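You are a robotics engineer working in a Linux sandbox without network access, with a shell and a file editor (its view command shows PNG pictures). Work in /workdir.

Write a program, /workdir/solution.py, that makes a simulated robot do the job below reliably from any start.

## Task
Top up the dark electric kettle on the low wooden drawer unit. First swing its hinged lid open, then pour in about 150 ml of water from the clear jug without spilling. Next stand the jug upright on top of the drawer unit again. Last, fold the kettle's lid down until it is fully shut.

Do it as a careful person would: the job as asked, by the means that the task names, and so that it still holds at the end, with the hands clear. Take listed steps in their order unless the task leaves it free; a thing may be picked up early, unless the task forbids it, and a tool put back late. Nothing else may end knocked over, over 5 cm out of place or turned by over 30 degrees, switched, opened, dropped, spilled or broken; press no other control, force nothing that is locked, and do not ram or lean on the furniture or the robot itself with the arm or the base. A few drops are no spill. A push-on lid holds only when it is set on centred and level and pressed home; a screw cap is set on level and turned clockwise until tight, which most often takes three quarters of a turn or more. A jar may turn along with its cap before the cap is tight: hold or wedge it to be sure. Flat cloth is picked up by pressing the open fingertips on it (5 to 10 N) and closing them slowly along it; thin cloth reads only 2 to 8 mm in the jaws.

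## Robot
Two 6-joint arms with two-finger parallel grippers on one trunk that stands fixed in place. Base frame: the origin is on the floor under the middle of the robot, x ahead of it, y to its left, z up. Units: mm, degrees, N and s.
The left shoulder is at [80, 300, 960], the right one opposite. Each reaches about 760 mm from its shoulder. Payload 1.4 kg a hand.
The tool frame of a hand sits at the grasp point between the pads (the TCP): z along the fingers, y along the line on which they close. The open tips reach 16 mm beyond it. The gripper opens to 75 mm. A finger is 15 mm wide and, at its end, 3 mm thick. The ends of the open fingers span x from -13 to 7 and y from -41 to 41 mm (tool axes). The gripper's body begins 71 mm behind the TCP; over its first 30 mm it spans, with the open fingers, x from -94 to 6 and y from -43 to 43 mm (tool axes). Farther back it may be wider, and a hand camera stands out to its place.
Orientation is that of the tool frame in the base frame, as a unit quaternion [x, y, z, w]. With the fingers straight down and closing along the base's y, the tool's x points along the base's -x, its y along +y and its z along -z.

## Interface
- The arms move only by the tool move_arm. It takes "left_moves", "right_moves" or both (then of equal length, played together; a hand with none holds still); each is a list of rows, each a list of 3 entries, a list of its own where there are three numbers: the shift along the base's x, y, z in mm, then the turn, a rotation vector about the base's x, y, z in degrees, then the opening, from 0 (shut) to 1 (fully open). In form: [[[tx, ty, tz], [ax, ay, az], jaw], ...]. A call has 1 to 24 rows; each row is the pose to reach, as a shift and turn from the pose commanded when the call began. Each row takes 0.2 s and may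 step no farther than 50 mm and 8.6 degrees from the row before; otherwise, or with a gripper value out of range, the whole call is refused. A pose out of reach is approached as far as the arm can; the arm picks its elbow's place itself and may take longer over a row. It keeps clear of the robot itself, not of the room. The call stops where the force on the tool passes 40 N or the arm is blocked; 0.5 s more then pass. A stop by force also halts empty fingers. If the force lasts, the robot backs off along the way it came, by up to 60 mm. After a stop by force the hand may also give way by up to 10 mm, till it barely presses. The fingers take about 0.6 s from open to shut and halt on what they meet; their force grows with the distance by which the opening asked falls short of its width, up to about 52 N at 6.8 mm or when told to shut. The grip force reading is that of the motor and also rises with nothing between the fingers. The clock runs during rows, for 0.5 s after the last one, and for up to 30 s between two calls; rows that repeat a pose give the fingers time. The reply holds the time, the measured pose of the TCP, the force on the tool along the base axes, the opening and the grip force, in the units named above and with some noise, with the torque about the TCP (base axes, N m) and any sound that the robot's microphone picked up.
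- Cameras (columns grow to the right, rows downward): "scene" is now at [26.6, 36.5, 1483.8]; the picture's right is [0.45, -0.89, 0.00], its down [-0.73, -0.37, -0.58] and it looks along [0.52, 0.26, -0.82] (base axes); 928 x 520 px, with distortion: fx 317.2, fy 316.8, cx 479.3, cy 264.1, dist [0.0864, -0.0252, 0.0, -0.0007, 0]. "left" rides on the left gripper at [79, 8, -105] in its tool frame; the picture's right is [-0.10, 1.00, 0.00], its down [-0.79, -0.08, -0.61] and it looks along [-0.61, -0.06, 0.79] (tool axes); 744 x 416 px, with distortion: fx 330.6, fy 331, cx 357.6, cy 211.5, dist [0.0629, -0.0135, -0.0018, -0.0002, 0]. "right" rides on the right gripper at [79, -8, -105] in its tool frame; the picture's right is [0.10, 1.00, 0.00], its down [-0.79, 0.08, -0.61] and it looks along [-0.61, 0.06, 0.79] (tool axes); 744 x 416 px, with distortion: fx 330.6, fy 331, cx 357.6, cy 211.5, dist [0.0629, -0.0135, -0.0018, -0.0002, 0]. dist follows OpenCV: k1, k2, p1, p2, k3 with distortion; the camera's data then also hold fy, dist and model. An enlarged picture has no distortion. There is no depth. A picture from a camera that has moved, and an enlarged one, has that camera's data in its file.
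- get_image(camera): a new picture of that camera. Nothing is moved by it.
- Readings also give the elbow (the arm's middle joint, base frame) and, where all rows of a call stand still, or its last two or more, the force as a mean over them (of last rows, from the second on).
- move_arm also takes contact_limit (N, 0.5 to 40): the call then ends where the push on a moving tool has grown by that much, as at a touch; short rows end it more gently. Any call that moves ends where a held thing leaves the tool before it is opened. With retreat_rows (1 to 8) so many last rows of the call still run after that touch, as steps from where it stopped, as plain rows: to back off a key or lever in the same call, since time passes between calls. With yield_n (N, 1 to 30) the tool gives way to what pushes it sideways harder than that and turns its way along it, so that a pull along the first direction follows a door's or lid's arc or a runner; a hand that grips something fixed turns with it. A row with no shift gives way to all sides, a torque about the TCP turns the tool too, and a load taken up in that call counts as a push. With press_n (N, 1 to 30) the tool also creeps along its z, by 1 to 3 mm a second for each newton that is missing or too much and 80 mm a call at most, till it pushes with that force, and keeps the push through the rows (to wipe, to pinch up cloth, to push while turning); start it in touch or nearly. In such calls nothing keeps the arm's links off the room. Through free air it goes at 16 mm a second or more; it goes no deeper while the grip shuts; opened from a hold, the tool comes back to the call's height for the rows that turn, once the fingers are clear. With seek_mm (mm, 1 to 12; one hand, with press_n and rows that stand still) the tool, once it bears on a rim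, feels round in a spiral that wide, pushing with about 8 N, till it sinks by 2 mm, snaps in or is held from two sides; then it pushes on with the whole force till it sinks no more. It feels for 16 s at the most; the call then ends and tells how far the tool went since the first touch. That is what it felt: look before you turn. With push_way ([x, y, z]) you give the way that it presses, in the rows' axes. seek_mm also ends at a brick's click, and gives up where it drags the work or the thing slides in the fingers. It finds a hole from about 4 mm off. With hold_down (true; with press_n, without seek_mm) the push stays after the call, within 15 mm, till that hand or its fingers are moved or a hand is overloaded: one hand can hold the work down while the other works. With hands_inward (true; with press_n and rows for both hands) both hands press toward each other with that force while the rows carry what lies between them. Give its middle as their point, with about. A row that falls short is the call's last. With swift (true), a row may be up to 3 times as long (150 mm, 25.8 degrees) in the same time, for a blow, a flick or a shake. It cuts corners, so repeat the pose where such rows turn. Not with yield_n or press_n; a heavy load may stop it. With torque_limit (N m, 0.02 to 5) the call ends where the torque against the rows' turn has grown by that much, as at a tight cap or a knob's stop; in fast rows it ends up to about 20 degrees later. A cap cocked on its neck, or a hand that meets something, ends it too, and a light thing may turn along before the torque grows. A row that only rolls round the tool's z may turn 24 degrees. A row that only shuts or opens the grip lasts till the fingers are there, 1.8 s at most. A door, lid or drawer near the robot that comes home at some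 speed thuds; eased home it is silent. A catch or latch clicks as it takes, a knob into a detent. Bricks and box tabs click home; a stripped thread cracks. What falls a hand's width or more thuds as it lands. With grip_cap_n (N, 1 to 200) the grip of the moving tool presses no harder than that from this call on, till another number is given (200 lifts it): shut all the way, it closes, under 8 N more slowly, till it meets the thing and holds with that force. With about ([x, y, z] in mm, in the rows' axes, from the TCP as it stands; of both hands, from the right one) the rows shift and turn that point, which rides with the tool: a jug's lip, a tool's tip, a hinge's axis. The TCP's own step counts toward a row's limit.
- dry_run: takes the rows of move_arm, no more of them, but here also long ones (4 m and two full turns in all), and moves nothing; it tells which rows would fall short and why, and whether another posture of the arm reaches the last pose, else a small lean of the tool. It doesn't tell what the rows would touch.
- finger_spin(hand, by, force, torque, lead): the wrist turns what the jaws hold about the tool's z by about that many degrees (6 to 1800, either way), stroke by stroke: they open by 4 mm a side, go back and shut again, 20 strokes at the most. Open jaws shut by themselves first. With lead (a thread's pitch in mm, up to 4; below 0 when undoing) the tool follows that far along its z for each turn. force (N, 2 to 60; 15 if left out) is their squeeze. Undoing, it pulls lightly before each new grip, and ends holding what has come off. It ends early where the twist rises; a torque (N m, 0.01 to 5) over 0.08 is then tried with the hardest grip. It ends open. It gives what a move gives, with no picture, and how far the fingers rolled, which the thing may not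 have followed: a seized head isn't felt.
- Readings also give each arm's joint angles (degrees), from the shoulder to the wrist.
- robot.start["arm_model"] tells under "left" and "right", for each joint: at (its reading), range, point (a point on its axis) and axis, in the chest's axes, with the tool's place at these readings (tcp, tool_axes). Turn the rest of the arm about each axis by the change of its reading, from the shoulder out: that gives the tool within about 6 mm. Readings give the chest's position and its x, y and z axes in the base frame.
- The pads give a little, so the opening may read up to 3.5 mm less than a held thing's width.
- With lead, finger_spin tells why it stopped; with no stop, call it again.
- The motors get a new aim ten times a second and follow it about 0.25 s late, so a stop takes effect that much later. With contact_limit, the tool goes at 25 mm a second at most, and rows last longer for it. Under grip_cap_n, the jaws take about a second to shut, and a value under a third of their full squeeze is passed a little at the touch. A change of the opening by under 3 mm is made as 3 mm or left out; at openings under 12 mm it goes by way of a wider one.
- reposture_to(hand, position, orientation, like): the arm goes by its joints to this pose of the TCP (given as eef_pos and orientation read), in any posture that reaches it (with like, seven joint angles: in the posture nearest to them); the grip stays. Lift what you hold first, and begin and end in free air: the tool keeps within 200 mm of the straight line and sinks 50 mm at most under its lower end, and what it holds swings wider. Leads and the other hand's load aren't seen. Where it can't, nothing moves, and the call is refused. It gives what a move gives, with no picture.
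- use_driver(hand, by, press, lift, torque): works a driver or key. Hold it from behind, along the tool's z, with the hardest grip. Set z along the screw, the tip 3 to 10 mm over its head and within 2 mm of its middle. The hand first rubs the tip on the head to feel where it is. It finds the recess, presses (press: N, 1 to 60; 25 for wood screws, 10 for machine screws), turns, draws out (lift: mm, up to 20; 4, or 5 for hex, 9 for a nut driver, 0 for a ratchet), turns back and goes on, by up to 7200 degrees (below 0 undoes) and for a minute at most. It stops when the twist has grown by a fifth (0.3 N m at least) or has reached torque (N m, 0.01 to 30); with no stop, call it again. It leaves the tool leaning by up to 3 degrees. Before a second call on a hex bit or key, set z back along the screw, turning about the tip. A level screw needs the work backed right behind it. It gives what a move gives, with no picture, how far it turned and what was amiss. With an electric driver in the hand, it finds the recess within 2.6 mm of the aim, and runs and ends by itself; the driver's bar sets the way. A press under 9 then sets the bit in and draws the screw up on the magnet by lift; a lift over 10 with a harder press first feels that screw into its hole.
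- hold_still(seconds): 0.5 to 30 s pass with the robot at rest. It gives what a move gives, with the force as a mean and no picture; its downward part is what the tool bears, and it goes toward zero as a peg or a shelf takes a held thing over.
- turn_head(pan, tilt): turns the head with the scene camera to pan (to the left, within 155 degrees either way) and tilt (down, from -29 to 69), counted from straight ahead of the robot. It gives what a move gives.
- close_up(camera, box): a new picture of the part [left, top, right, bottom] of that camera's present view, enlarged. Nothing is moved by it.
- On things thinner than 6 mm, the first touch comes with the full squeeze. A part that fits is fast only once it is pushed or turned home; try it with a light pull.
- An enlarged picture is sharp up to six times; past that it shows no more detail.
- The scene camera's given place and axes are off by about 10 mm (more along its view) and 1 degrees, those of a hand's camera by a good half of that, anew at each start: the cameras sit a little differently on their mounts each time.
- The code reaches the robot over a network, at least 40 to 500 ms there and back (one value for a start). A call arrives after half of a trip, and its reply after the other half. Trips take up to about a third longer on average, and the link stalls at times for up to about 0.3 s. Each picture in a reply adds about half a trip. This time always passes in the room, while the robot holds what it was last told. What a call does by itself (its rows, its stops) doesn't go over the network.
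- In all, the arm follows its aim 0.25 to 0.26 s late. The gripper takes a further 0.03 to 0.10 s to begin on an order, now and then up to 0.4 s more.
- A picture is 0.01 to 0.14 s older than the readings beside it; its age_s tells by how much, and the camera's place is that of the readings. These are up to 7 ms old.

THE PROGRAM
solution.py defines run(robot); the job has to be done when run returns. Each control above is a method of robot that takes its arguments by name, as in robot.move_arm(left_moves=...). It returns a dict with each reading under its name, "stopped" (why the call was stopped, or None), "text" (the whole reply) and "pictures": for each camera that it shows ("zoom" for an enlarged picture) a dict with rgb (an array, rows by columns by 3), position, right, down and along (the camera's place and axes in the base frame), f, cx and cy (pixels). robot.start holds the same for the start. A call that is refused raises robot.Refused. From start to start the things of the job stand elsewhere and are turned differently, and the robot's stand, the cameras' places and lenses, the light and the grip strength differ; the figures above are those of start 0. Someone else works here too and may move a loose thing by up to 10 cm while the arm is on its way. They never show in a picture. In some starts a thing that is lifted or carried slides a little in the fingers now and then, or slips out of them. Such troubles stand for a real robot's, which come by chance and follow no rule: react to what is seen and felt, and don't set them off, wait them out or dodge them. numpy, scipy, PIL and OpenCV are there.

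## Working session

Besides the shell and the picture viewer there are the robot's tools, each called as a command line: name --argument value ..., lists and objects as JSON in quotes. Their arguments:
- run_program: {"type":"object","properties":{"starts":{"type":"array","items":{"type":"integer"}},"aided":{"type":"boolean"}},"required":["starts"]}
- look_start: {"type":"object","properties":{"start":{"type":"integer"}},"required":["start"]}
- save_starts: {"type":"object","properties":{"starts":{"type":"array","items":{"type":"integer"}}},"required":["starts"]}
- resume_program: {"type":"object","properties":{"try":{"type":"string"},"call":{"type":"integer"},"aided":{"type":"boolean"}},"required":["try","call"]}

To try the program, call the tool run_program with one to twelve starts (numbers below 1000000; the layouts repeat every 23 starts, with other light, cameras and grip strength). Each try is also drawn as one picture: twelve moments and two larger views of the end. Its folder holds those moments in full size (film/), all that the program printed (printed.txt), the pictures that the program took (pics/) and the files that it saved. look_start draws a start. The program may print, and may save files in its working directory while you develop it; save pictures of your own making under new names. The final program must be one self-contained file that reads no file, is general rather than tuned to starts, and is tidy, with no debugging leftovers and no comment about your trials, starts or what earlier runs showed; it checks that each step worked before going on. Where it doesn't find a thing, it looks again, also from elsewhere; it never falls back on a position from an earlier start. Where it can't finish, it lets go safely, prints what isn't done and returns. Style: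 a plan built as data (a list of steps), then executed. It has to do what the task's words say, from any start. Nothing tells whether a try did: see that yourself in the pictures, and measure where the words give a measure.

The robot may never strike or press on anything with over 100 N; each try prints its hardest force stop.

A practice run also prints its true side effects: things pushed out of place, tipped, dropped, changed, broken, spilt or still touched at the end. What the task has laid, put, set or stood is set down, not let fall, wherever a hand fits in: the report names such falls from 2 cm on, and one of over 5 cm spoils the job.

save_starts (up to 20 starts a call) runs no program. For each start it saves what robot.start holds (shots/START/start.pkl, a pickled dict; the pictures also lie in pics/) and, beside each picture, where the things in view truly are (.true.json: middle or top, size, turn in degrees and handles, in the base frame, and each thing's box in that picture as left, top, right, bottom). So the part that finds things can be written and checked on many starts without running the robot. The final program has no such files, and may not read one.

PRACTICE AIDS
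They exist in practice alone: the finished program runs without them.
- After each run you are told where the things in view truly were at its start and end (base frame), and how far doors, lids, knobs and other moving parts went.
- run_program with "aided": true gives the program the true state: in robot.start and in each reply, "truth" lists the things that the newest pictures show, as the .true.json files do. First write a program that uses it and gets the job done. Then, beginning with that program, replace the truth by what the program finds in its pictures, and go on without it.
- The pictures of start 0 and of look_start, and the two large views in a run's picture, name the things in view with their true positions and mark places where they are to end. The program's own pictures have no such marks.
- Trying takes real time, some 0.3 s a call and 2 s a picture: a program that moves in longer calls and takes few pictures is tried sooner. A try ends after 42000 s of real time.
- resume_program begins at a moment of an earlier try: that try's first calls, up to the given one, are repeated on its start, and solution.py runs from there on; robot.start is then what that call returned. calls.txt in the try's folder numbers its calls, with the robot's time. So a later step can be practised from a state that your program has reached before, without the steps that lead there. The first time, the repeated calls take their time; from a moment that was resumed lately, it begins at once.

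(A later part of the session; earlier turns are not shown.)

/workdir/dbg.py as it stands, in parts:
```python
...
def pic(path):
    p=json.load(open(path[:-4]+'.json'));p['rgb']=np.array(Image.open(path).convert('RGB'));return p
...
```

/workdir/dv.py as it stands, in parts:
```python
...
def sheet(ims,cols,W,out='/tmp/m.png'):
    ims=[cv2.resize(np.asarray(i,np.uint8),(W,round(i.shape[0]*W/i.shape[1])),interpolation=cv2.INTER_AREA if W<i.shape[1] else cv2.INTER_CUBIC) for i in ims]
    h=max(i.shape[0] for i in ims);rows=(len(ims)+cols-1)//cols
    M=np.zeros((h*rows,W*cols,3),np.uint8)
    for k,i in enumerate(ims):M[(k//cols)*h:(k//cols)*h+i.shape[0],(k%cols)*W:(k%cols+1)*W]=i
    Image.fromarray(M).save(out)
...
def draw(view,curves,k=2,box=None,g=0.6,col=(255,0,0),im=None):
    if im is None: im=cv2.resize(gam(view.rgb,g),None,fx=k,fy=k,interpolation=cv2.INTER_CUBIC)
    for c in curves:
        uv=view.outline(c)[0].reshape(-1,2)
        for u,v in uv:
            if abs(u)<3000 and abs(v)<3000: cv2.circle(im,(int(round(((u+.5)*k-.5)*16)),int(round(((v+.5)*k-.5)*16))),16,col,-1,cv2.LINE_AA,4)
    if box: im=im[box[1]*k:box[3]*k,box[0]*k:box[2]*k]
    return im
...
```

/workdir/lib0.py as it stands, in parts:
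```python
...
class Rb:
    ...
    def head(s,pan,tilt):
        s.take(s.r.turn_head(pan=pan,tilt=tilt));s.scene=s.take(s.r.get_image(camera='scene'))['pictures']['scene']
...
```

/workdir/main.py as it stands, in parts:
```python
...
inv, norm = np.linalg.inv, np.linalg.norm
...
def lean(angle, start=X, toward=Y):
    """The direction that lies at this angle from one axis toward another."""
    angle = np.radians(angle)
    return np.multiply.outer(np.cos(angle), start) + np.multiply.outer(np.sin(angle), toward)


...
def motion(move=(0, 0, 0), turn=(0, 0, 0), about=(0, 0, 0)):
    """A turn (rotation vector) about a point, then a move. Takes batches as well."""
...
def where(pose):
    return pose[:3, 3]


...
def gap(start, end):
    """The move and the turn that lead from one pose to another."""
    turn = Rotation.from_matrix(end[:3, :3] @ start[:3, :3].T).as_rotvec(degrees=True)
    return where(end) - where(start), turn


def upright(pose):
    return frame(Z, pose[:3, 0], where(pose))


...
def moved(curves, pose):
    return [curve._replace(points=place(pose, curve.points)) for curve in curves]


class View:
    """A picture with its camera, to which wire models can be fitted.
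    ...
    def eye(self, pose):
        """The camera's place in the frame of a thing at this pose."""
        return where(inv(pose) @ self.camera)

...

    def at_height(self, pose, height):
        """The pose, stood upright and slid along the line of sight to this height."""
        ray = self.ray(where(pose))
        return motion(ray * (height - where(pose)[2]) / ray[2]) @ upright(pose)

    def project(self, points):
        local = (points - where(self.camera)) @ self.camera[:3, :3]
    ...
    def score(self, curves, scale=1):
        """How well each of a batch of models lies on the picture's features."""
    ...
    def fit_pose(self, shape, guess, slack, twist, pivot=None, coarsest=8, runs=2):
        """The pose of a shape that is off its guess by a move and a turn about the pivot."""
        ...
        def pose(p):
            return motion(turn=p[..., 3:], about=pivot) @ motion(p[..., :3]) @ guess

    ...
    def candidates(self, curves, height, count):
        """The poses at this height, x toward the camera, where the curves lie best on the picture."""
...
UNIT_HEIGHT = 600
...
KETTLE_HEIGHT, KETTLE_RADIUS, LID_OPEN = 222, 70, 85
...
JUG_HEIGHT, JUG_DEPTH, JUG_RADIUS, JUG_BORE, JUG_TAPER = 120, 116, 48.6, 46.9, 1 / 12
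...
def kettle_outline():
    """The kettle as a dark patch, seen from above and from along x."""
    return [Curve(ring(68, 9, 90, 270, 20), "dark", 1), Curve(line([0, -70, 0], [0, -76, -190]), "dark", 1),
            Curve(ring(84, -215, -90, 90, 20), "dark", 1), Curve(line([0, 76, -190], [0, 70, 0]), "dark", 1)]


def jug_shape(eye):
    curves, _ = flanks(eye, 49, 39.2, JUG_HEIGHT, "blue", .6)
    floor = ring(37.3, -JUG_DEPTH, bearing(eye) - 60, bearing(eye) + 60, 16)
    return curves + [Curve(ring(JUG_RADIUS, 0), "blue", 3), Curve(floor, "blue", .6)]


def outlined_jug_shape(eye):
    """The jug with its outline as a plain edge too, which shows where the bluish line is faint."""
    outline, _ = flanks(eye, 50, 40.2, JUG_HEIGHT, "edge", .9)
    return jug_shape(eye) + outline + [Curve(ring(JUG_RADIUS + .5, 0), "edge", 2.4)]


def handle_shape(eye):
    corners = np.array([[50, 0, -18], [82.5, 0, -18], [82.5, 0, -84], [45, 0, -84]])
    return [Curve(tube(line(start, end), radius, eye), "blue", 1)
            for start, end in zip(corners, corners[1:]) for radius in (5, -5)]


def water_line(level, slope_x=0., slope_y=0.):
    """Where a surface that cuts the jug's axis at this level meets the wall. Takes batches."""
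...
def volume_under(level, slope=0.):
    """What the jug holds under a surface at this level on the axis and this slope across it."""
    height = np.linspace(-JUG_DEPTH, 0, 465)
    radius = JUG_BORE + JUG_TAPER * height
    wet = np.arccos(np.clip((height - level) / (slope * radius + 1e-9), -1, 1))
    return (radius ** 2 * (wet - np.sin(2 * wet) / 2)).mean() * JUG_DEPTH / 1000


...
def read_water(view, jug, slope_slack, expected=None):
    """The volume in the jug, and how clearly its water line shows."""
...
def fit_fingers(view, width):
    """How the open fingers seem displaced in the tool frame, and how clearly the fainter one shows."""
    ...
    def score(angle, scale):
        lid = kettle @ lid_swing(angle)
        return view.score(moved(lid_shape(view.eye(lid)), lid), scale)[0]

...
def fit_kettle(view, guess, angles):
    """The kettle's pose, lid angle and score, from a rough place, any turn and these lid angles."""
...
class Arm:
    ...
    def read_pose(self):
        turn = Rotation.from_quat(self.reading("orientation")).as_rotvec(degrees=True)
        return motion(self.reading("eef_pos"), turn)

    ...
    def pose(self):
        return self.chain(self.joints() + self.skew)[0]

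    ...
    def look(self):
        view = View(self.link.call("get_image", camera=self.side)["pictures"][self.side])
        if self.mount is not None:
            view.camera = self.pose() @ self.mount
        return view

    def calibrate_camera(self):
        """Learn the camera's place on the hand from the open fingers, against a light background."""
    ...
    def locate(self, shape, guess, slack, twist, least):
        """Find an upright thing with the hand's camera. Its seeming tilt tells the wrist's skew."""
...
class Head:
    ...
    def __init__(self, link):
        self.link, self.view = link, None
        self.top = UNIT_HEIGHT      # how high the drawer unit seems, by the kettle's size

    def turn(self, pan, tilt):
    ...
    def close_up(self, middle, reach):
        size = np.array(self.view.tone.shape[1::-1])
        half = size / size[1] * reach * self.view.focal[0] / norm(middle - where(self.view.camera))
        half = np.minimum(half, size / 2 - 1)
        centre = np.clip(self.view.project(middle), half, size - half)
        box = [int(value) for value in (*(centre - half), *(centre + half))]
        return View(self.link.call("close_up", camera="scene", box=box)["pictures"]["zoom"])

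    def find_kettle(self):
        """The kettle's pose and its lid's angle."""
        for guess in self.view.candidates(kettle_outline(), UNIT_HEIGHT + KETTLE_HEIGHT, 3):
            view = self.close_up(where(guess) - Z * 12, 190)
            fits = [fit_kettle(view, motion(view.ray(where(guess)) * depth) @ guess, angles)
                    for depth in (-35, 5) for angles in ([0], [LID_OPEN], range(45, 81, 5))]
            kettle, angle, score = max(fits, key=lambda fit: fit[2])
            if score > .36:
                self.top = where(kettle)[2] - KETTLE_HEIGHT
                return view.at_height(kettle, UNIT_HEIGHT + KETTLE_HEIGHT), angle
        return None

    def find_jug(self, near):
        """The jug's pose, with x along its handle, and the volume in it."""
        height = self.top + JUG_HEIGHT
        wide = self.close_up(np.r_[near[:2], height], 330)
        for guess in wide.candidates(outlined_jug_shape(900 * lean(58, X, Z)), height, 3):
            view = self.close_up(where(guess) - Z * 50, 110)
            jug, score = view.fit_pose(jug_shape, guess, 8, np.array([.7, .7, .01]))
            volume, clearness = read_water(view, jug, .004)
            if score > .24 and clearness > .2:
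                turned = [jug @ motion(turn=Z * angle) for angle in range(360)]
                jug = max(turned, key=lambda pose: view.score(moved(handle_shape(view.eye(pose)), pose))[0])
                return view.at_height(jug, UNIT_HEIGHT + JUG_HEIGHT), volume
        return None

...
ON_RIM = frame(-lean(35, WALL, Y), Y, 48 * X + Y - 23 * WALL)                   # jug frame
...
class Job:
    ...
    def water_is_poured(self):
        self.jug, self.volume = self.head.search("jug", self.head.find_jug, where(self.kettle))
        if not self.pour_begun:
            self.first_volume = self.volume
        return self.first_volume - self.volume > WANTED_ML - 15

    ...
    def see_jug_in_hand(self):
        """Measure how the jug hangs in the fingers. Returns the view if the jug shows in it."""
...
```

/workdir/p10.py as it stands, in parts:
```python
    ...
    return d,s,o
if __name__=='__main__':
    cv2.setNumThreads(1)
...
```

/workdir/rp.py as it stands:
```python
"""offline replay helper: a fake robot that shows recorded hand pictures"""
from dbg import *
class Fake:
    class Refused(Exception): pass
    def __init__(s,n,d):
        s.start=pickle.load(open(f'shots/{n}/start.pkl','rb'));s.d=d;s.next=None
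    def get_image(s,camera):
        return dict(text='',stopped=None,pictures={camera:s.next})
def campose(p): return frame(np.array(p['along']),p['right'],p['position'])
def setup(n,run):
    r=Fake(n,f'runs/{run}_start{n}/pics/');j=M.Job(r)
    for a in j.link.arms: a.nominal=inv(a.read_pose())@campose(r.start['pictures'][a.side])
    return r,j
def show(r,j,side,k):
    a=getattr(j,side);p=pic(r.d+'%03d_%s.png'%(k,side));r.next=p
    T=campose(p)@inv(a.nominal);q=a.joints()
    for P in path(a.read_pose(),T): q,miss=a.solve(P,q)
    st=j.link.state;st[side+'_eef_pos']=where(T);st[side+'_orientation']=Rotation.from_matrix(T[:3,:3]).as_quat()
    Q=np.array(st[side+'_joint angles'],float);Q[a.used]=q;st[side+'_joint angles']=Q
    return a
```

run_program --starts '[122,103,111,116]' --aided true

```text
start 122: the program ran to its end; ended at 62 s after 27 calls; force stops 0; side effects: none; picture: runs/041_start122/film.png
truly, at the start (base frame, mm): kettle lid middle [568.0, 19.0, 830.0], turned to -0.0 degrees (shut 0.0, open 85.0); water jug middle [431.0, 117.0, 660.0], turned 40.0 degrees; electric kettle middle [586.0, 4.0, 719.0], turned -40.0 degrees; tissue pack middle [626.0, 223.0, 761.0], turned -137.0 degrees; tissue pack middle [626.0, 223.0, 726.0], turned -133.0 degrees; tissue pack middle [626.0, 223.0, 691.0], turned -137.0 degrees; tissue pack middle [626.0, 223.0, 656.0], turned -133.0 degrees; clear tub middle [633.0, 237.0, 670.0], turned -135.0 degrees; cup lid middle [735.0, -368.0, 894.0], turned -135.0 degrees; takeaway cup middle [735.0, -368.0, 805.0], turned -135.0 degrees; pedestal key middle [586.0, -199.0, 538.0], turned -135.0 degrees; small card box middle [792.0, -269.0, 767.0], turned -105.0 degrees; pedestal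 lock middle [601.0, -187.0, 538.0], turned to 90.0 degrees (shut 0.0, open 90.0); kettle base middle [569.0, 18.0, 611.0], turned -40.0 degrees
truly, at the end (base frame, mm): kettle lid middle [568.0, 19.0, 830.0], turned to -0.0 degrees (shut 0.0, open 85.0); water jug middle [431.0, 117.0, 660.0], turned 40.0 degrees; electric kettle middle [586.0, 4.0, 719.0], turned -40.0 degrees; pedestal top top [643.0, 84.0, 600.0], turned -45.0 degrees; tissue pack middle [626.0, 223.0, 761.0], turned -137.0 degrees; tissue pack middle [626.0, 223.0, 726.0], turned -133.0 degrees; tissue pack middle [626.0, 223.0, 691.0], turned -137.0 degrees; cup lid middle [735.0, -368.0, 894.0], turned -135.0 degrees; tissue pack middle [626.0, 223.0, 656.0], turned -133.0 degrees; clear tub middle [633.0, 237.0, 670.0], turned -135.0 degrees; takeaway cup middle [735.0, -368.0, 805.0], turned -135.0 degrees; tissue pack middle [626.0, 223.0, 621.0], turned -137.0 degrees
truly, parts that move: kettle lid turns from 0 (shut) to 85 (open) degrees: -0 at the start, -0 to -0 on the way, -0 at the end; pedestal lock turns from 0 (shut) to 90 (open) degrees: 90 at the start, 90 to 90 on the way, 90 at the end
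l 35 0.69 0.69 [ 7.2  3.3 22.3] 0.4
l 0 0.29 0.69 [ 7.7  3.2 22.3] 0.2
l 70 0.55 0.67 [ 7.6  3.4 22.1] 0.4
l -35 0.58 0.65 [ 7.6  3.1 22.2] 0.3
r 35 0.73 0.73 [ 7.5 -0.3 13.1] 0.3
r 0 0.33 0.61 [ 7.5 -0.2 13. ] 0.3
r 70 0.80 0.71 [ 7.3 -0.6 12.8] 0.3
r -35 0.54 0.70 [ 7.1 -0.8 13.3] 0.3
[608.   8. 822.] [447.  95. 720.] 278

start 103: the program ran to its end; ended at 58 s after 27 calls; force stops 0; side effects: none; picture: runs/041_start103/film.png
truly, at the start (base frame, mm): kettle lid middle [533.0, -17.0, 830.0], turned to -0.0 degrees (shut 0.0, open 85.0); water jug middle [390.0, 94.0, 660.0], turned 46.0 degrees; electric kettle middle [551.0, -32.0, 719.0], turned -40.0 degrees; pedestal top top [607.0, 49.0, 600.0], turned -45.0 degrees; tissue pack middle [590.0, 187.0, 761.0], turned -137.0 degrees; tissue pack middle [590.0, 187.0, 726.0], turned -133.0 degrees; tissue pack middle [590.0, 187.0, 691.0], turned -137.0 degrees; tissue pack middle [590.0, 187.0, 656.0], turned -133.0 degrees; cup lid middle [700.0, -403.0, 894.0], turned -135.0 degrees; clear tub middle [598.0, 202.0, 670.0], turned -135.0 degrees; takeaway cup middle [700.0, -403.0, 805.0], turned -135.0 degrees; tissue pack middle [590.0, 187.0, 621.0], turned -137.0 degrees; small card box middle [757.0, -304.0, 767.0], turned -105.0 degrees; pedestal key middle [550.0, -234.0, 538.0], turned -135.0 degrees; pedestal lock middle [565.0, -222.0, 538.0], turned to 90.0 degrees (shut 0.0, open 90.0); kettle base middle [534.0, -18.0, 611.0], turned -40.0 degrees
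truly, at the end (base frame, mm): kettle lid middle [533.0, -17.0, 830.0], turned to -0.0 degrees (shut 0.0, open 85.0); water jug middle [390.0, 94.0, 660.0], turned 46.0 degrees; electric kettle middle [551.0, -32.0, 719.0], turned -40.0 degrees; tissue pack middle [590.0, 187.0, 761.0], turned -137.0 degrees; tissue pack middle [590.0, 187.0, 726.0], turned -133.0 degrees; tissue pack middle [590.0, 187.0, 691.0], turned -137.0 degrees; cup lid middle [700.0, -403.0, 894.0], turned -135.0 degrees; takeaway cup middle [700.0, -403.0, 805.0], turned -135.0 degrees; tissue pack middle [590.0, 187.0, 656.0], turned -133.0 degrees; clear tub middle [598.0, 202.0, 670.0], turned -135.0 degrees; tissue pack middle [590.0, 187.0, 621.0], turned -137.0 degrees; small card box middle [757.0, -304.0, 767.0], turned -105.0 degrees
truly, parts that move: kettle lid turns from 0 (shut) to 85 (open) degrees: -0 at the start, -0 to -0 on the way, -0 at the end; pedestal lock turns from 0 (shut) to 90 (open) degrees: 90 at the start, 90 to 90 on the way, 90 at the end
l 35 0.67 0.67 [ 2.8  0.4 22.1] 0.8
l 0 0.63 0.67 [ 3.3  0.2 22.5] 0.7
l 70 0.73 0.70 [ 3.1  0.5 22.6] 0.9
l -35 0.39 0.70 [ 3.   0.6 22.3] 0.7
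r 35 0.54 0.54 [6.  1.5 9.8] 0.5
r 0 0.09 0.39 [ 5.7  2.1 10.6] 0.3
r 70 0.61 0.60 [ 5.5  1.9 10.1] 0.4
r -35 0.14 0.60 [ 5.8  1.9 10.8] 0.5
[541. -27. 822.] [374.  68. 720.] 206

start 111: the program ran to its end; ended at 60 s after 27 calls; force stops 0; side effects: none; picture: runs/041_start111/film.png
truly, at the start (base frame, mm): kettle lid middle [603.0, -17.0, 830.0], turned to -0.0 degrees (shut 0.0, open 85.0); water jug middle [441.0, 64.0, 660.0], turned -136.0 degrees; electric kettle middle [621.0, -32.0, 719.0], turned -40.0 degrees; tissue pack middle [661.0, 187.0, 761.0], turned -137.0 degrees; tissue pack middle [661.0, 187.0, 726.0], turned -133.0 degrees; tissue pack middle [661.0, 187.0, 691.0], turned -137.0 degrees; tissue pack middle [661.0, 187.0, 656.0], turned -133.0 degrees; clear tub middle [668.0, 202.0, 670.0], turned -135.0 degrees; cup lid middle [771.0, -403.0, 894.0], turned -135.0 degrees; takeaway cup middle [771.0, -403.0, 805.0], turned -135.0 degrees; pedestal key middle [621.0, -234.0, 538.0], turned -135.0 degrees; pedestal lock middle [636.0, -222.0, 538.0], turned to 90.0 degrees (shut 0.0, open 90.0); kettle base middle [605.0, -18.0, 611.0], turned -40.0 degrees; small card box middle [827.0, -304.0, 767.0], turned -105.0 degrees
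truly, at the end (base frame, mm): kettle lid middle [603.0, -17.0, 830.0], turned to -0.0 degrees (shut 0.0, open 85.0); water jug middle [441.0, 64.0, 660.0], turned -136.0 degrees; electric kettle middle [621.0, -32.0, 719.0], turned -40.0 degrees; pedestal top top [678.0, 49.0, 600.0], turned -45.0 degrees; tissue pack middle [661.0, 187.0, 761.0], turned -137.0 degrees; tissue pack middle [661.0, 187.0, 726.0], turned -133.0 degrees; tissue pack middle [661.0, 187.0, 691.0], turned -137.0 degrees; cup lid middle [771.0, -403.0, 894.0], turned -135.0 degrees; tissue pack middle [661.0, 187.0, 656.0], turned -133.0 degrees; clear tub middle [668.0, 202.0, 670.0], turned -135.0 degrees
truly, parts that move: kettle lid turns from 0 (shut) to 85 (open) degrees: -0 at the start, -0 to -0 on the way, -0 at the end; pedestal lock turns from 0 (shut) to 90 (open) degrees: 90 at the start, 90 to 90 on the way, 90 at the end
l 35 0.67 0.67 [-8.6 -5.  24.6] 0.5
l 0 0.36 0.67 [-8.8 -5.3 24.8] 0.4
l 70 0.70 0.67 [-8.6 -4.8 24.9] 0.4
l -35 0.61 0.63 [-8.3 -5.6 24.5] 0.3
r 35 0.70 0.70 [-7.2  0.8 18.1] 0.2
r 0 0.18 0.52 [-6.9  0.9 17.6] 0.0
r 70 0.75 0.65 [-7.2  0.9 18.4] 0.2
r -35 0.42 0.64 [-7.1  1.4 18.9] 0.0
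[578. -10. 822.] [443.  79. 720.] 244

start 116: the program ran to its end; ended at 54 s after 27 calls; force stops 0; side effects: none; picture: runs/041_start116/film.png
truly, at the start (base frame, mm): kettle lid middle [603.0, -17.0, 830.0], turned to -0.0 degrees (shut 0.0, open 85.0); water jug middle [459.0, 77.0, 660.0], turned -139.0 degrees; electric kettle middle [621.0, -32.0, 719.0], turned -40.0 degrees; pedestal top top [678.0, 49.0, 600.0], turned -45.0 degrees; tissue pack middle [661.0, 187.0, 761.0], turned -137.0 degrees; tissue pack middle [661.0, 187.0, 726.0], turned -133.0 degrees; tissue pack middle [661.0, 187.0, 691.0], turned -137.0 degrees; tissue pack middle [661.0, 187.0, 656.0], turned -133.0 degrees; clear tub middle [668.0, 202.0, 670.0], turned -135.0 degrees; cup lid middle [771.0, -403.0, 894.0], turned -135.0 degrees; takeaway cup middle [771.0, -403.0, 805.0], turned -135.0 degrees; pedestal key middle [621.0, -234.0, 538.0], turned -135.0 degrees; pedestal lock middle [636.0, -222.0, 538.0], turned to 90.0 degrees (shut 0.0, open 90.0); kettle switch middle [688.0, -88.0, 639.0], turned to 0.0 degrees (shut 0.0, open 14.0); small card box middle [827.0, -304.0, 767.0], turned -105.0 degrees; kettle base middle [605.0, -18.0, 611.0], turned -40.0 degrees
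truly, at the end (base frame, mm): kettle lid middle [603.0, -17.0, 830.0], turned to -0.0 degrees (shut 0.0, open 85.0); water jug middle [459.0, 77.0, 660.0], turned -139.0 degrees; electric kettle middle [621.0, -32.0, 719.0], turned -40.0 degrees; pedestal top top [678.0, 49.0, 600.0], turned -45.0 degrees; tissue pack middle [661.0, 187.0, 761.0], turned -137.0 degrees; tissue pack middle [661.0, 187.0, 726.0], turned -133.0 degrees; tissue pack middle [661.0, 187.0, 691.0], turned -137.0 degrees; cup lid middle [771.0, -403.0, 894.0], turned -135.0 degrees; tissue pack middle [661.0, 187.0, 656.0], turned -133.0 degrees; clear tub middle [668.0, 202.0, 670.0], turned -135.0 degrees
truly, parts that move: kettle lid turns from 0 (shut) to 85 (open) degrees: -0 at the start, -0 to -0 on the way, -0 at the end; pedestal lock turns from 0 (shut) to 90 (open) degrees: 90 at the start, 90 to 90 on the way, 90 at the end; kettle switch turns from 0 (shut) to 14 (open) degrees: 0 at the start, 0 to 0 on the way, 0 at the end
l 35 0.60 0.60 [-4.2 -1.6 16.4] 0.2
l 0 0.51 0.63 [-4.3 -1.4 16.6] 0.0
l 70 0.44 0.67 [-4.2 -1.9 17. ] 0.1
l -35 0.47 0.63 [-4.5 -1.2 16.9] 0.2
r 35 0.63 0.63 [5.7 4.4 4.6] 0.0
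r 0 0.08 0.44 [5.4 4.1 4.7] 0.2
r 70 0.72 0.61 [5.4 4.3 4.8] 0.0
r -35 0.60 0.61 [5.4 3.9 4.9] 0.2
[622. -21. 822.] [489.  86. 720.] 248
```

```bash
cd /workdir; python - <<'E'
s=open('main.py').read()
def rep(a,b):
    global s
    assert s.count(a)==1,(s.count(a),a)
    s=s.replace(a,b)
rep('''    def at_height(self, pose, height):
        """The pose, stood upright and slid along the line of sight to this height."""
        ray = self.ray(where(pose))
        return motion(ray * (height - where(pose)[2]) / ray[2]) @ upright(pose)

''','')
rep('''        self.top = UNIT_HEIGHT      # how high the drawer unit seems, by the kettle's size
''','''        self.shift = None       # the move along the line of sight that stands the kettle on the unit
''')
rep('''                self.top = where(kettle)[2] - KETTLE_HEIGHT
                return view.at_height(kettle, UNIT_HEIGHT + KETTLE_HEIGHT), angle
''','''                ray = view.ray(where(kettle))
                self.shift = ray * gap(kettle, guess)[0][2] / ray[2]
                return motion(self.shift) @ upright(kettle), angle
''')
rep('''    def find_jug(self, near):
        """The jug's pose, with x along its handle, and the volume in it."""
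        height = self.top + JUG_HEIGHT
        wide = self.close_up(np.r_[near[:2], height], 330)
        for guess in wide.candidates(outlined_jug_shape(900 * lean(58, X, Z)), height, 3):
''','''    def find_jug(self, kettle):
        """The jug's pose, with x along its handle, and the volume in it."""
        middle = where(kettle) - self.shift + Z * (JUG_HEIGHT - KETTLE_HEIGHT)
        wide = self.close_up(middle, 330)
        for guess in wide.candidates(outlined_jug_shape(900 * lean(58, X, Z)), middle[2], 3):
''')
rep('''                return view.at_height(jug, UNIT_HEIGHT + JUG_HEIGHT), volume
''','''                return motion(self.shift) @ jug, volume
''')
rep("self.head.find_jug, where(self.kettle))","self.head.find_jug, self.kettle)")
open('main.py','w').write(s)
E
cp main.py solution.py; ls runs/039_start121/pics | grep png | tr '\n' ' '; grep -n -i 'hold_still\|get_image' runs/039_start121/calls.txt | tr '\n' ';'
```

```text
000_left.png 000_right.png 000_scene.png 002_scene.png 003_zoom.png 006_left.png 007_left.png 011_left.png 014_right.png 015_right.png 018_right.png 058_scene.png 059_zoom.png 062_scene.png 063_zoom.png 064_zoom.png 068_left.png 070_left.png 078_left.png 081_left.png 083_left.png 086_scene.png 087_zoom.png 091_left.png 094_left.png 102_left.png 110_left.png 117_left.png 120_left.png 123_left.png 136_scene.png 137_zoom.png 138_zoom.png 140_scene.png 141_zoom.png 143_right.png 146_right.png 166_scene.png 167_zoom.png 2:2 1.6 s get_image;5:5 10.7 s get_image;6:6 11.4 s get_image;9:9 16.0 s get_image;11:11 21.7 s get_image;12:12 22.4 s get_image;15:15 26.3 s get_image;45:45 84.0 s get_image;48:48 90.2 s get_image;53:53 97.5 s get_image;55:55 100.7 s get_image;61:61 110.6 s get_image;63:63 113.5 s get_image;65:65 119.0 s get_image;67:67 121.2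 s get_image;71:71 131.5 s get_image;74:74 135.7 s get_image;77:77 146.5 s hold_still;79:79 150.6 s hold_still;80:80 150.9 s get_image;83:83 161.7 s hold_still;85:85 165.9 s hold_still;86:86 166.3 s get_image;89:89 177.1 s hold_still;91:91 181.5 s hold_still;92:92 181.8 s get_image;94:94 187.8 s get_image;97:97 194.3 s get_image;108:108 216.2 s get_image;112:112 220.2 s get_image;115:115 230.5 s get_image;117:117 233.1 s get_image;135:135 269.2 s get_image;
```

```bash
cd /workdir; cat > p13.py <<'E'
from rp import *
n=int(sys.argv[1]);run=sys.argv[2] if len(sys.argv)>2 else '039'
r,j=setup(n,run);d=r.d
L=show(r,j,'left',0);view=L.look();view.camera=inv(L.read_pose())@view.camera
ks=[int(f[-12:-9]) for f in sorted(glob.glob(d+'*_left.png'))]
view.tone=np.maximum(view.tone,View(pic(d+'%03d_left.png'%ks[1])).tone)
e,c=fit_fingers(view,75);L.mount=inv(e)@view.camera;print('cal',c)
zs=[int(f[-12:-9]) for f in sorted(glob.glob(d+'*_zoom.png'))]
ims=[];jz=[z for z in zs if z-1 in zs]
for z in jz:
    sv=View(pic(d+'%03d_scene.png'%(jz[0]-6)));v=View(pic(d+'%03d_zoom.png'%(jz[0]-5)));g=next(sv.candidates(kettle_outline(),822,3))
    K=fit_kettle(v,g,[85])[0]
    for dz in (0,-8,8):
        h=where(K)[2]-102+dz
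        wide=View(pic(d+'%03d_zoom.png'%(z-1)));v=View(pic(d+'%03d_zoom.png'%z))
        g=next(wide.candidates(outlined_jug_shape(900*lean(58,X,Z)),h,3))
        J,sc=v.fit_pose(jug_shape,g,8,np.array([.7,.7,.01]));print(z,'head',where(J),'%.2f'%sc,read_water(v,J,.004))
    ims.append(draw(v,[],1))
j.held,j.slide=inv(ON_RIM),np.zeros(6);j.link.state['left_width']=4
for k in [k for k in ks if k>jz[0]][2:]:
    show(r,j,'left',k);v=j.see_jug_in_hand()
    if v is None: print(k,None);continue
    P=L.pose()@j.held
    print(k,j.slide,'tilt %.1f'%np.degrees(np.arccos(P[2,2])),'water %.0f %.2f'%read_water(v,P,.05))
    ims.append(draw(v,moved(jug_shape(v.eye(P)),P),1))
sheet(ims,3,620)
E
python p13.py 121
```

```text
cal 0.4683725535267813
64 head [398.1  98.8 727.2] 0.49 (np.float64(272.0061305364107), np.float64(0.4459258913411679))
64 head [398.1  98.8 727.2] 0.49 (np.float64(272.09321139701865), np.float64(0.44279891976704355))
64 head [398.2  98.8 727.2] 0.49 (np.float64(271.98681737005563), np.float64(0.4449483889453153))
138 head [432.7  98.9 727.7] 0.53 (np.float64(103.24143481448546), np.float64(0.3300025595789645))
138 head [432.9  99.  727.4] 0.53 (np.float64(103.7745119985538), np.float64(0.32833645662415195))
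138 head [432.8  99.  727.5] 0.53 (np.float64(103.33870775855665), np.float64(0.3298971582294374))
78 [2.  0.5 4.7 1.5 2.5 0. ] tilt 2.6 water 265 0.22
81 [ 2.   2.7  4.8  1.6  2.6 -0. ] tilt 4.0 water 269 0.23
83 [2.2 2.9 4.8 1.7 2.5 0. ] tilt 4.3 water 270 0.26
91 [ 1.9 -0.   4.8  1.   2.8 -0. ] tilt 26.0 water 250 0.23
94 [ 1.9 -0.4  4.7  1.1  2.7  0. ] tilt 40.1 water 250 0.20
102 [ 1.8 -0.5  4.8  1.   2.6  0. ] tilt 40.2 water 134 0.19
110 [-1.1  0.2  4.8  0.8  2.5 -0. ] tilt 40.2 water 114 0.21
117 [-0.8  0.3  4.6  0.9  2.6  0. ] tilt 40.3 water 96 0.21
120 None
123 [-0.2  0.5  4.6  1.   2.6 -0. ] tilt 7.7 water 96 0.20
```

View /tmp/m.png

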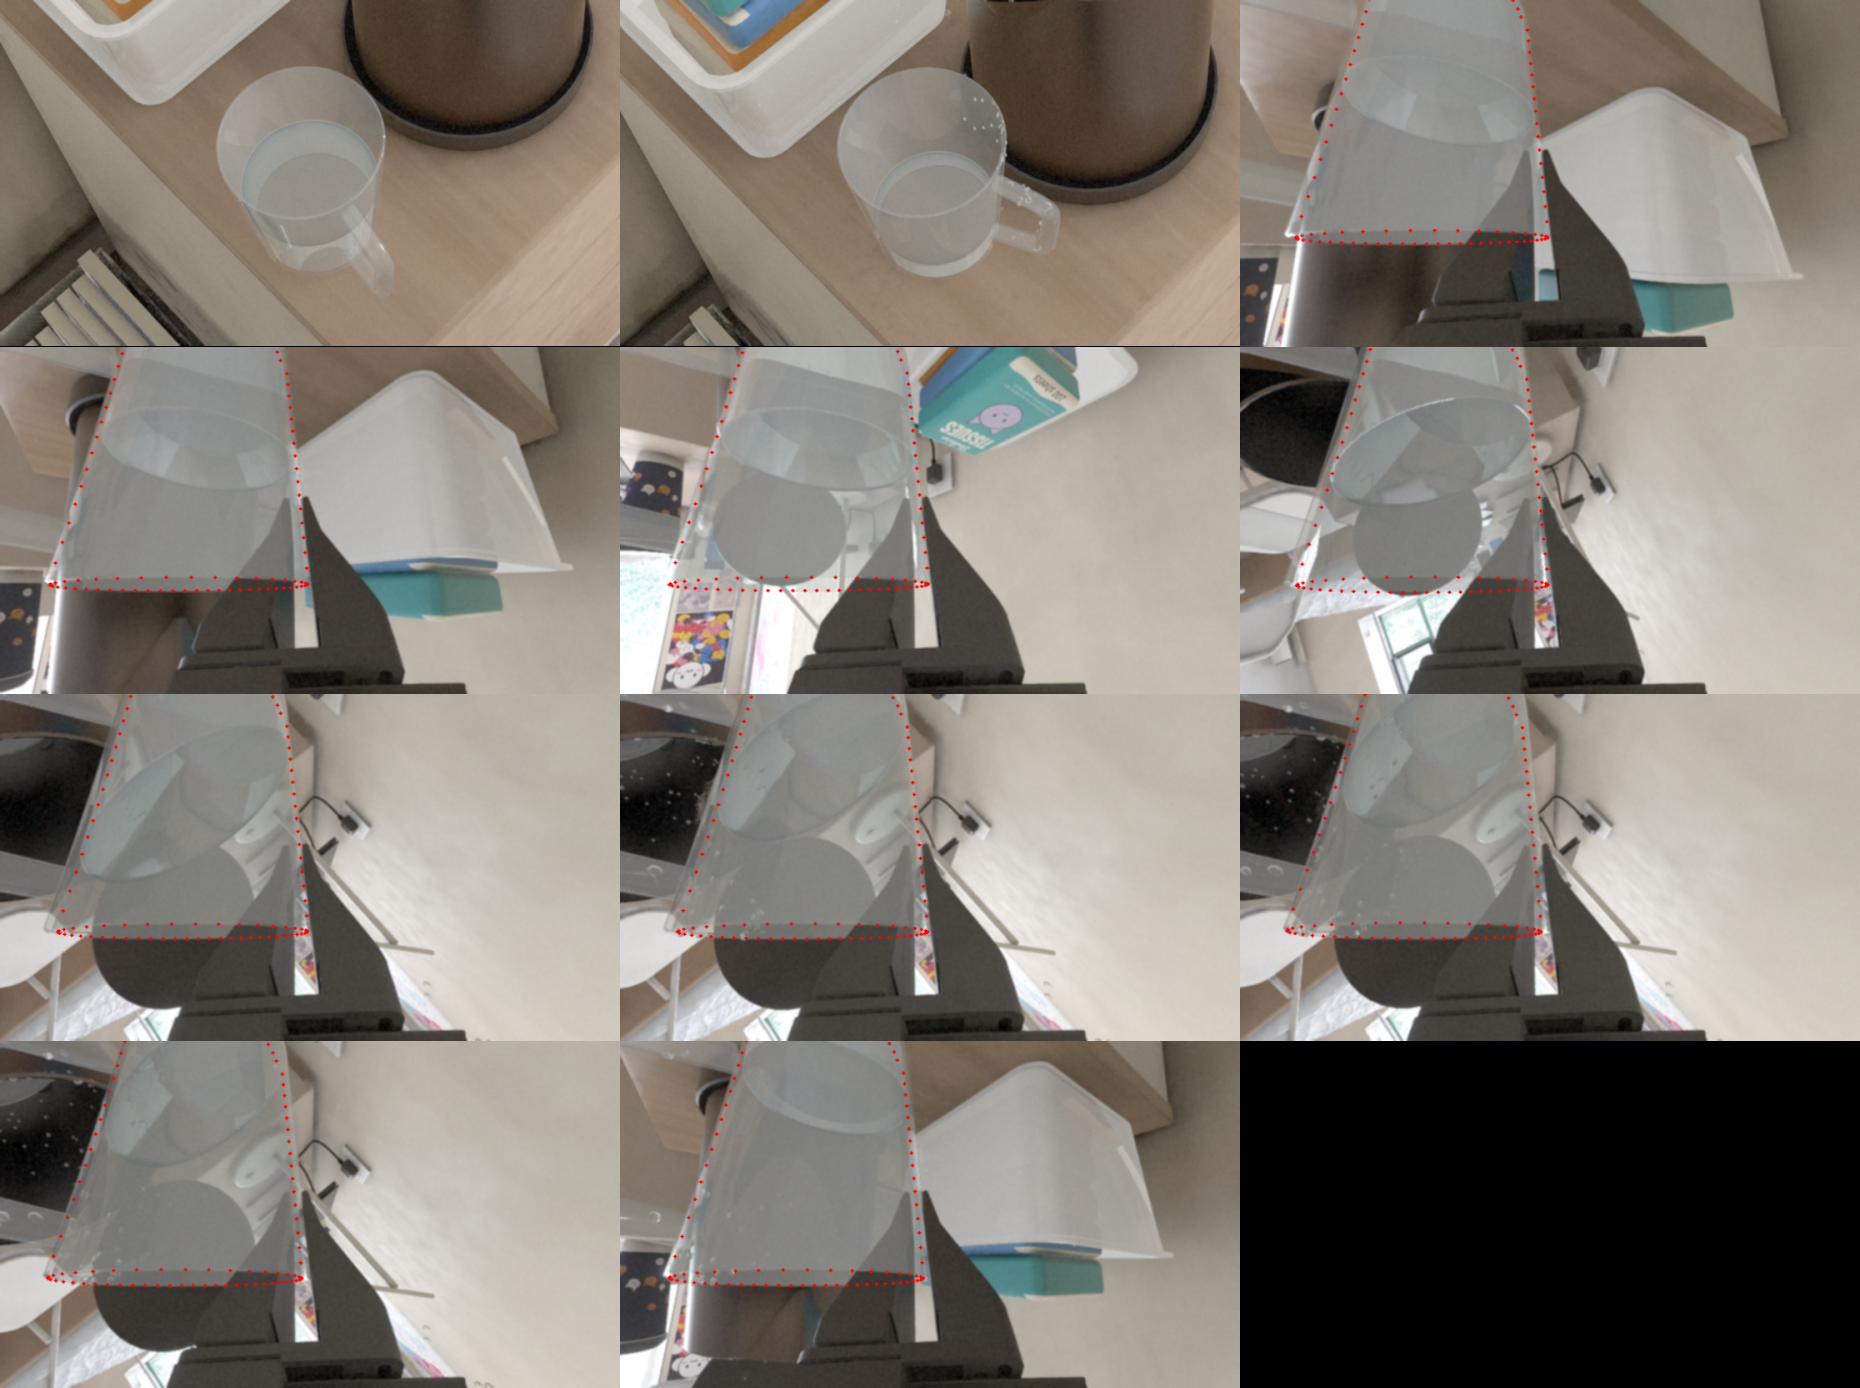

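```bash
cd /workdir; cat > p14.py <<'E'
import sys,cand039;sys.modules['main']=cand039
from rp import *
def replay(n,run='039'):
    r,j=setup(n,run);d=r.d;out=[]
    ks=[int(f[-12:-9]) for f in sorted(glob.glob(d+'*_left.png'))]
    zs=[int(f[-12:-9]) for f in sorted(glob.glob(d+'*_zoom.png'))];jz=[z for z in zs if z-1 in zs]
    def kettle(z,a):
        g=next(View(pic(d+'%03d_scene.png'%(z-1))).candidates(kettle_outline(),822,3));return upright(fit_kettle(View(pic(d+'%03d_zoom.png'%z)),g,a)[0])
    def jug(z,K):
        v=View(pic(d+'%03d_zoom.png'%z));g=next(View(pic(d+'%03d_zoom.png'%(z-1))).candidates(outlined_jug_shape(900*lean(58,X,Z)),where(K)[2]-102,3))
        J,sc=v.fit_pose(jug_shape,g,8,np.array([.7,.7,.01]));T=[J@motion(turn=Z*a) for a in range(360)]
        return max(T,key=lambda j:v.score(moved(handle_shape(v.eye(j)),j))[0]),read_water(v,J,.004)[0]
    K=kettle(3,[0]);L=show(r,j,'left',ks[1]);L.go=lambda *a,**k:show(r,j,'left',ks[2]);L.calibrate_camera()
    a,b=[k for k in ks if k<jz[0]][-2:]
    show(r,j,'left',a);k=L.locate(kettle_shape,K,14,2.5,.3);show(r,j,'left',b);k=L.locate(kettle_shape,k,4,.7,.3);off=where(k)-where(K)
    K=kettle(jz[0]-5,[85]);J,V0=jug(jz[0],K);V1=jug(jz[-1],K)[1]
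    J=motion(off)@max([J@motion(turn=-Z*a) for a in (-45,-36,*range(40,131,10))],key=lambda p:p[:3,0]@lean(92))
    rest=[k for k in ks if k>jz[0]]
    show(r,j,'left',rest[0]);J=L.locate(outlined_jug_shape,J,10,np.array([2,2,.01]),.21)
    show(r,j,'left',rest[1]);J=L.locate(outlined_jug_shape,J,4,np.array([1,1,.01]),.15)
    j.held,j.slide=inv(ON_RIM),np.zeros(6);j.link.state['left_width']=4
    print(n,'V %.0f -> %.0f'%(V0,V1),'skew',L.skew)
    for i,k in enumerate(rest[2:]):
        show(r,j,'left',k);v=j.see_jug_in_hand()
        if v is None: print(k,None);continue
        P=L.pose()@j.held;w=read_water(v,P,.05,V0 if i<5 else V0-120 if i==5 else V0-150)
        print(k,j.slide,'tilt %.1f'%np.degrees(np.arccos(P[2,2])),'water %.0f %.2f'%w);out.append((k,v,P,w))
    return out
if __name__=='__main__':
    o=replay(int(sys.argv[1]));ims=[]
    for k,v,P,w in o[4:8]:
        sl=-P[2,:2]/P[2,2];lv=brentq(lambda l:volume_under(l,norm(sl))-w[0],-130,0)
        ims.append(draw(v,moved(jug_shape(v.eye(P))+water_line(lv,*sl),P),3,(30,0,420,310)))
    sheet(ims,2,900)
E
python p14.py 121
```

```text
121 V 272 -> 103 skew [ 0.   0.   0.   2.1 -0.8  1.3]
78 [ 1.8 -0.3  4.1  1.5  2.4 -0. ] tilt 2.3 water 265 0.22
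81 [1.8 1.9 4.2 1.6 2.4 0. ] tilt 1.9 water 269 0.23
83 [-0.4 -2.1  1.8  5.9  0.2  0. ] tilt 2.7 water 287 0.25
91 [-1.6 -4.   1.6  5.8  0.2  0. ] tilt 25.6 water 280 0.19
94 [-1.2 -4.6  1.3  5.9  0.6  0. ] tilt 39.9 water 277 0.19
102 [-2.2 -3.7  1.6  5.8  0.1  0. ] tilt 40.4 water 176 0.26
110 [-1.9 -3.9  1.4  6.   0.3  0. ] tilt 40.1 water 141 0.23
117 [-2.6 -4.1  1.6  5.6 -0.3  0. ] tilt 40.9 water 119 0.20
120 [-3.4 -5.6  1.4  5.6 -0.6  0. ] tilt 1.4 water 116 0.20
123 [-5.  -5.3  1.8  5.2 -1.3  0. ] tilt 1.0 water 118 0.21
```

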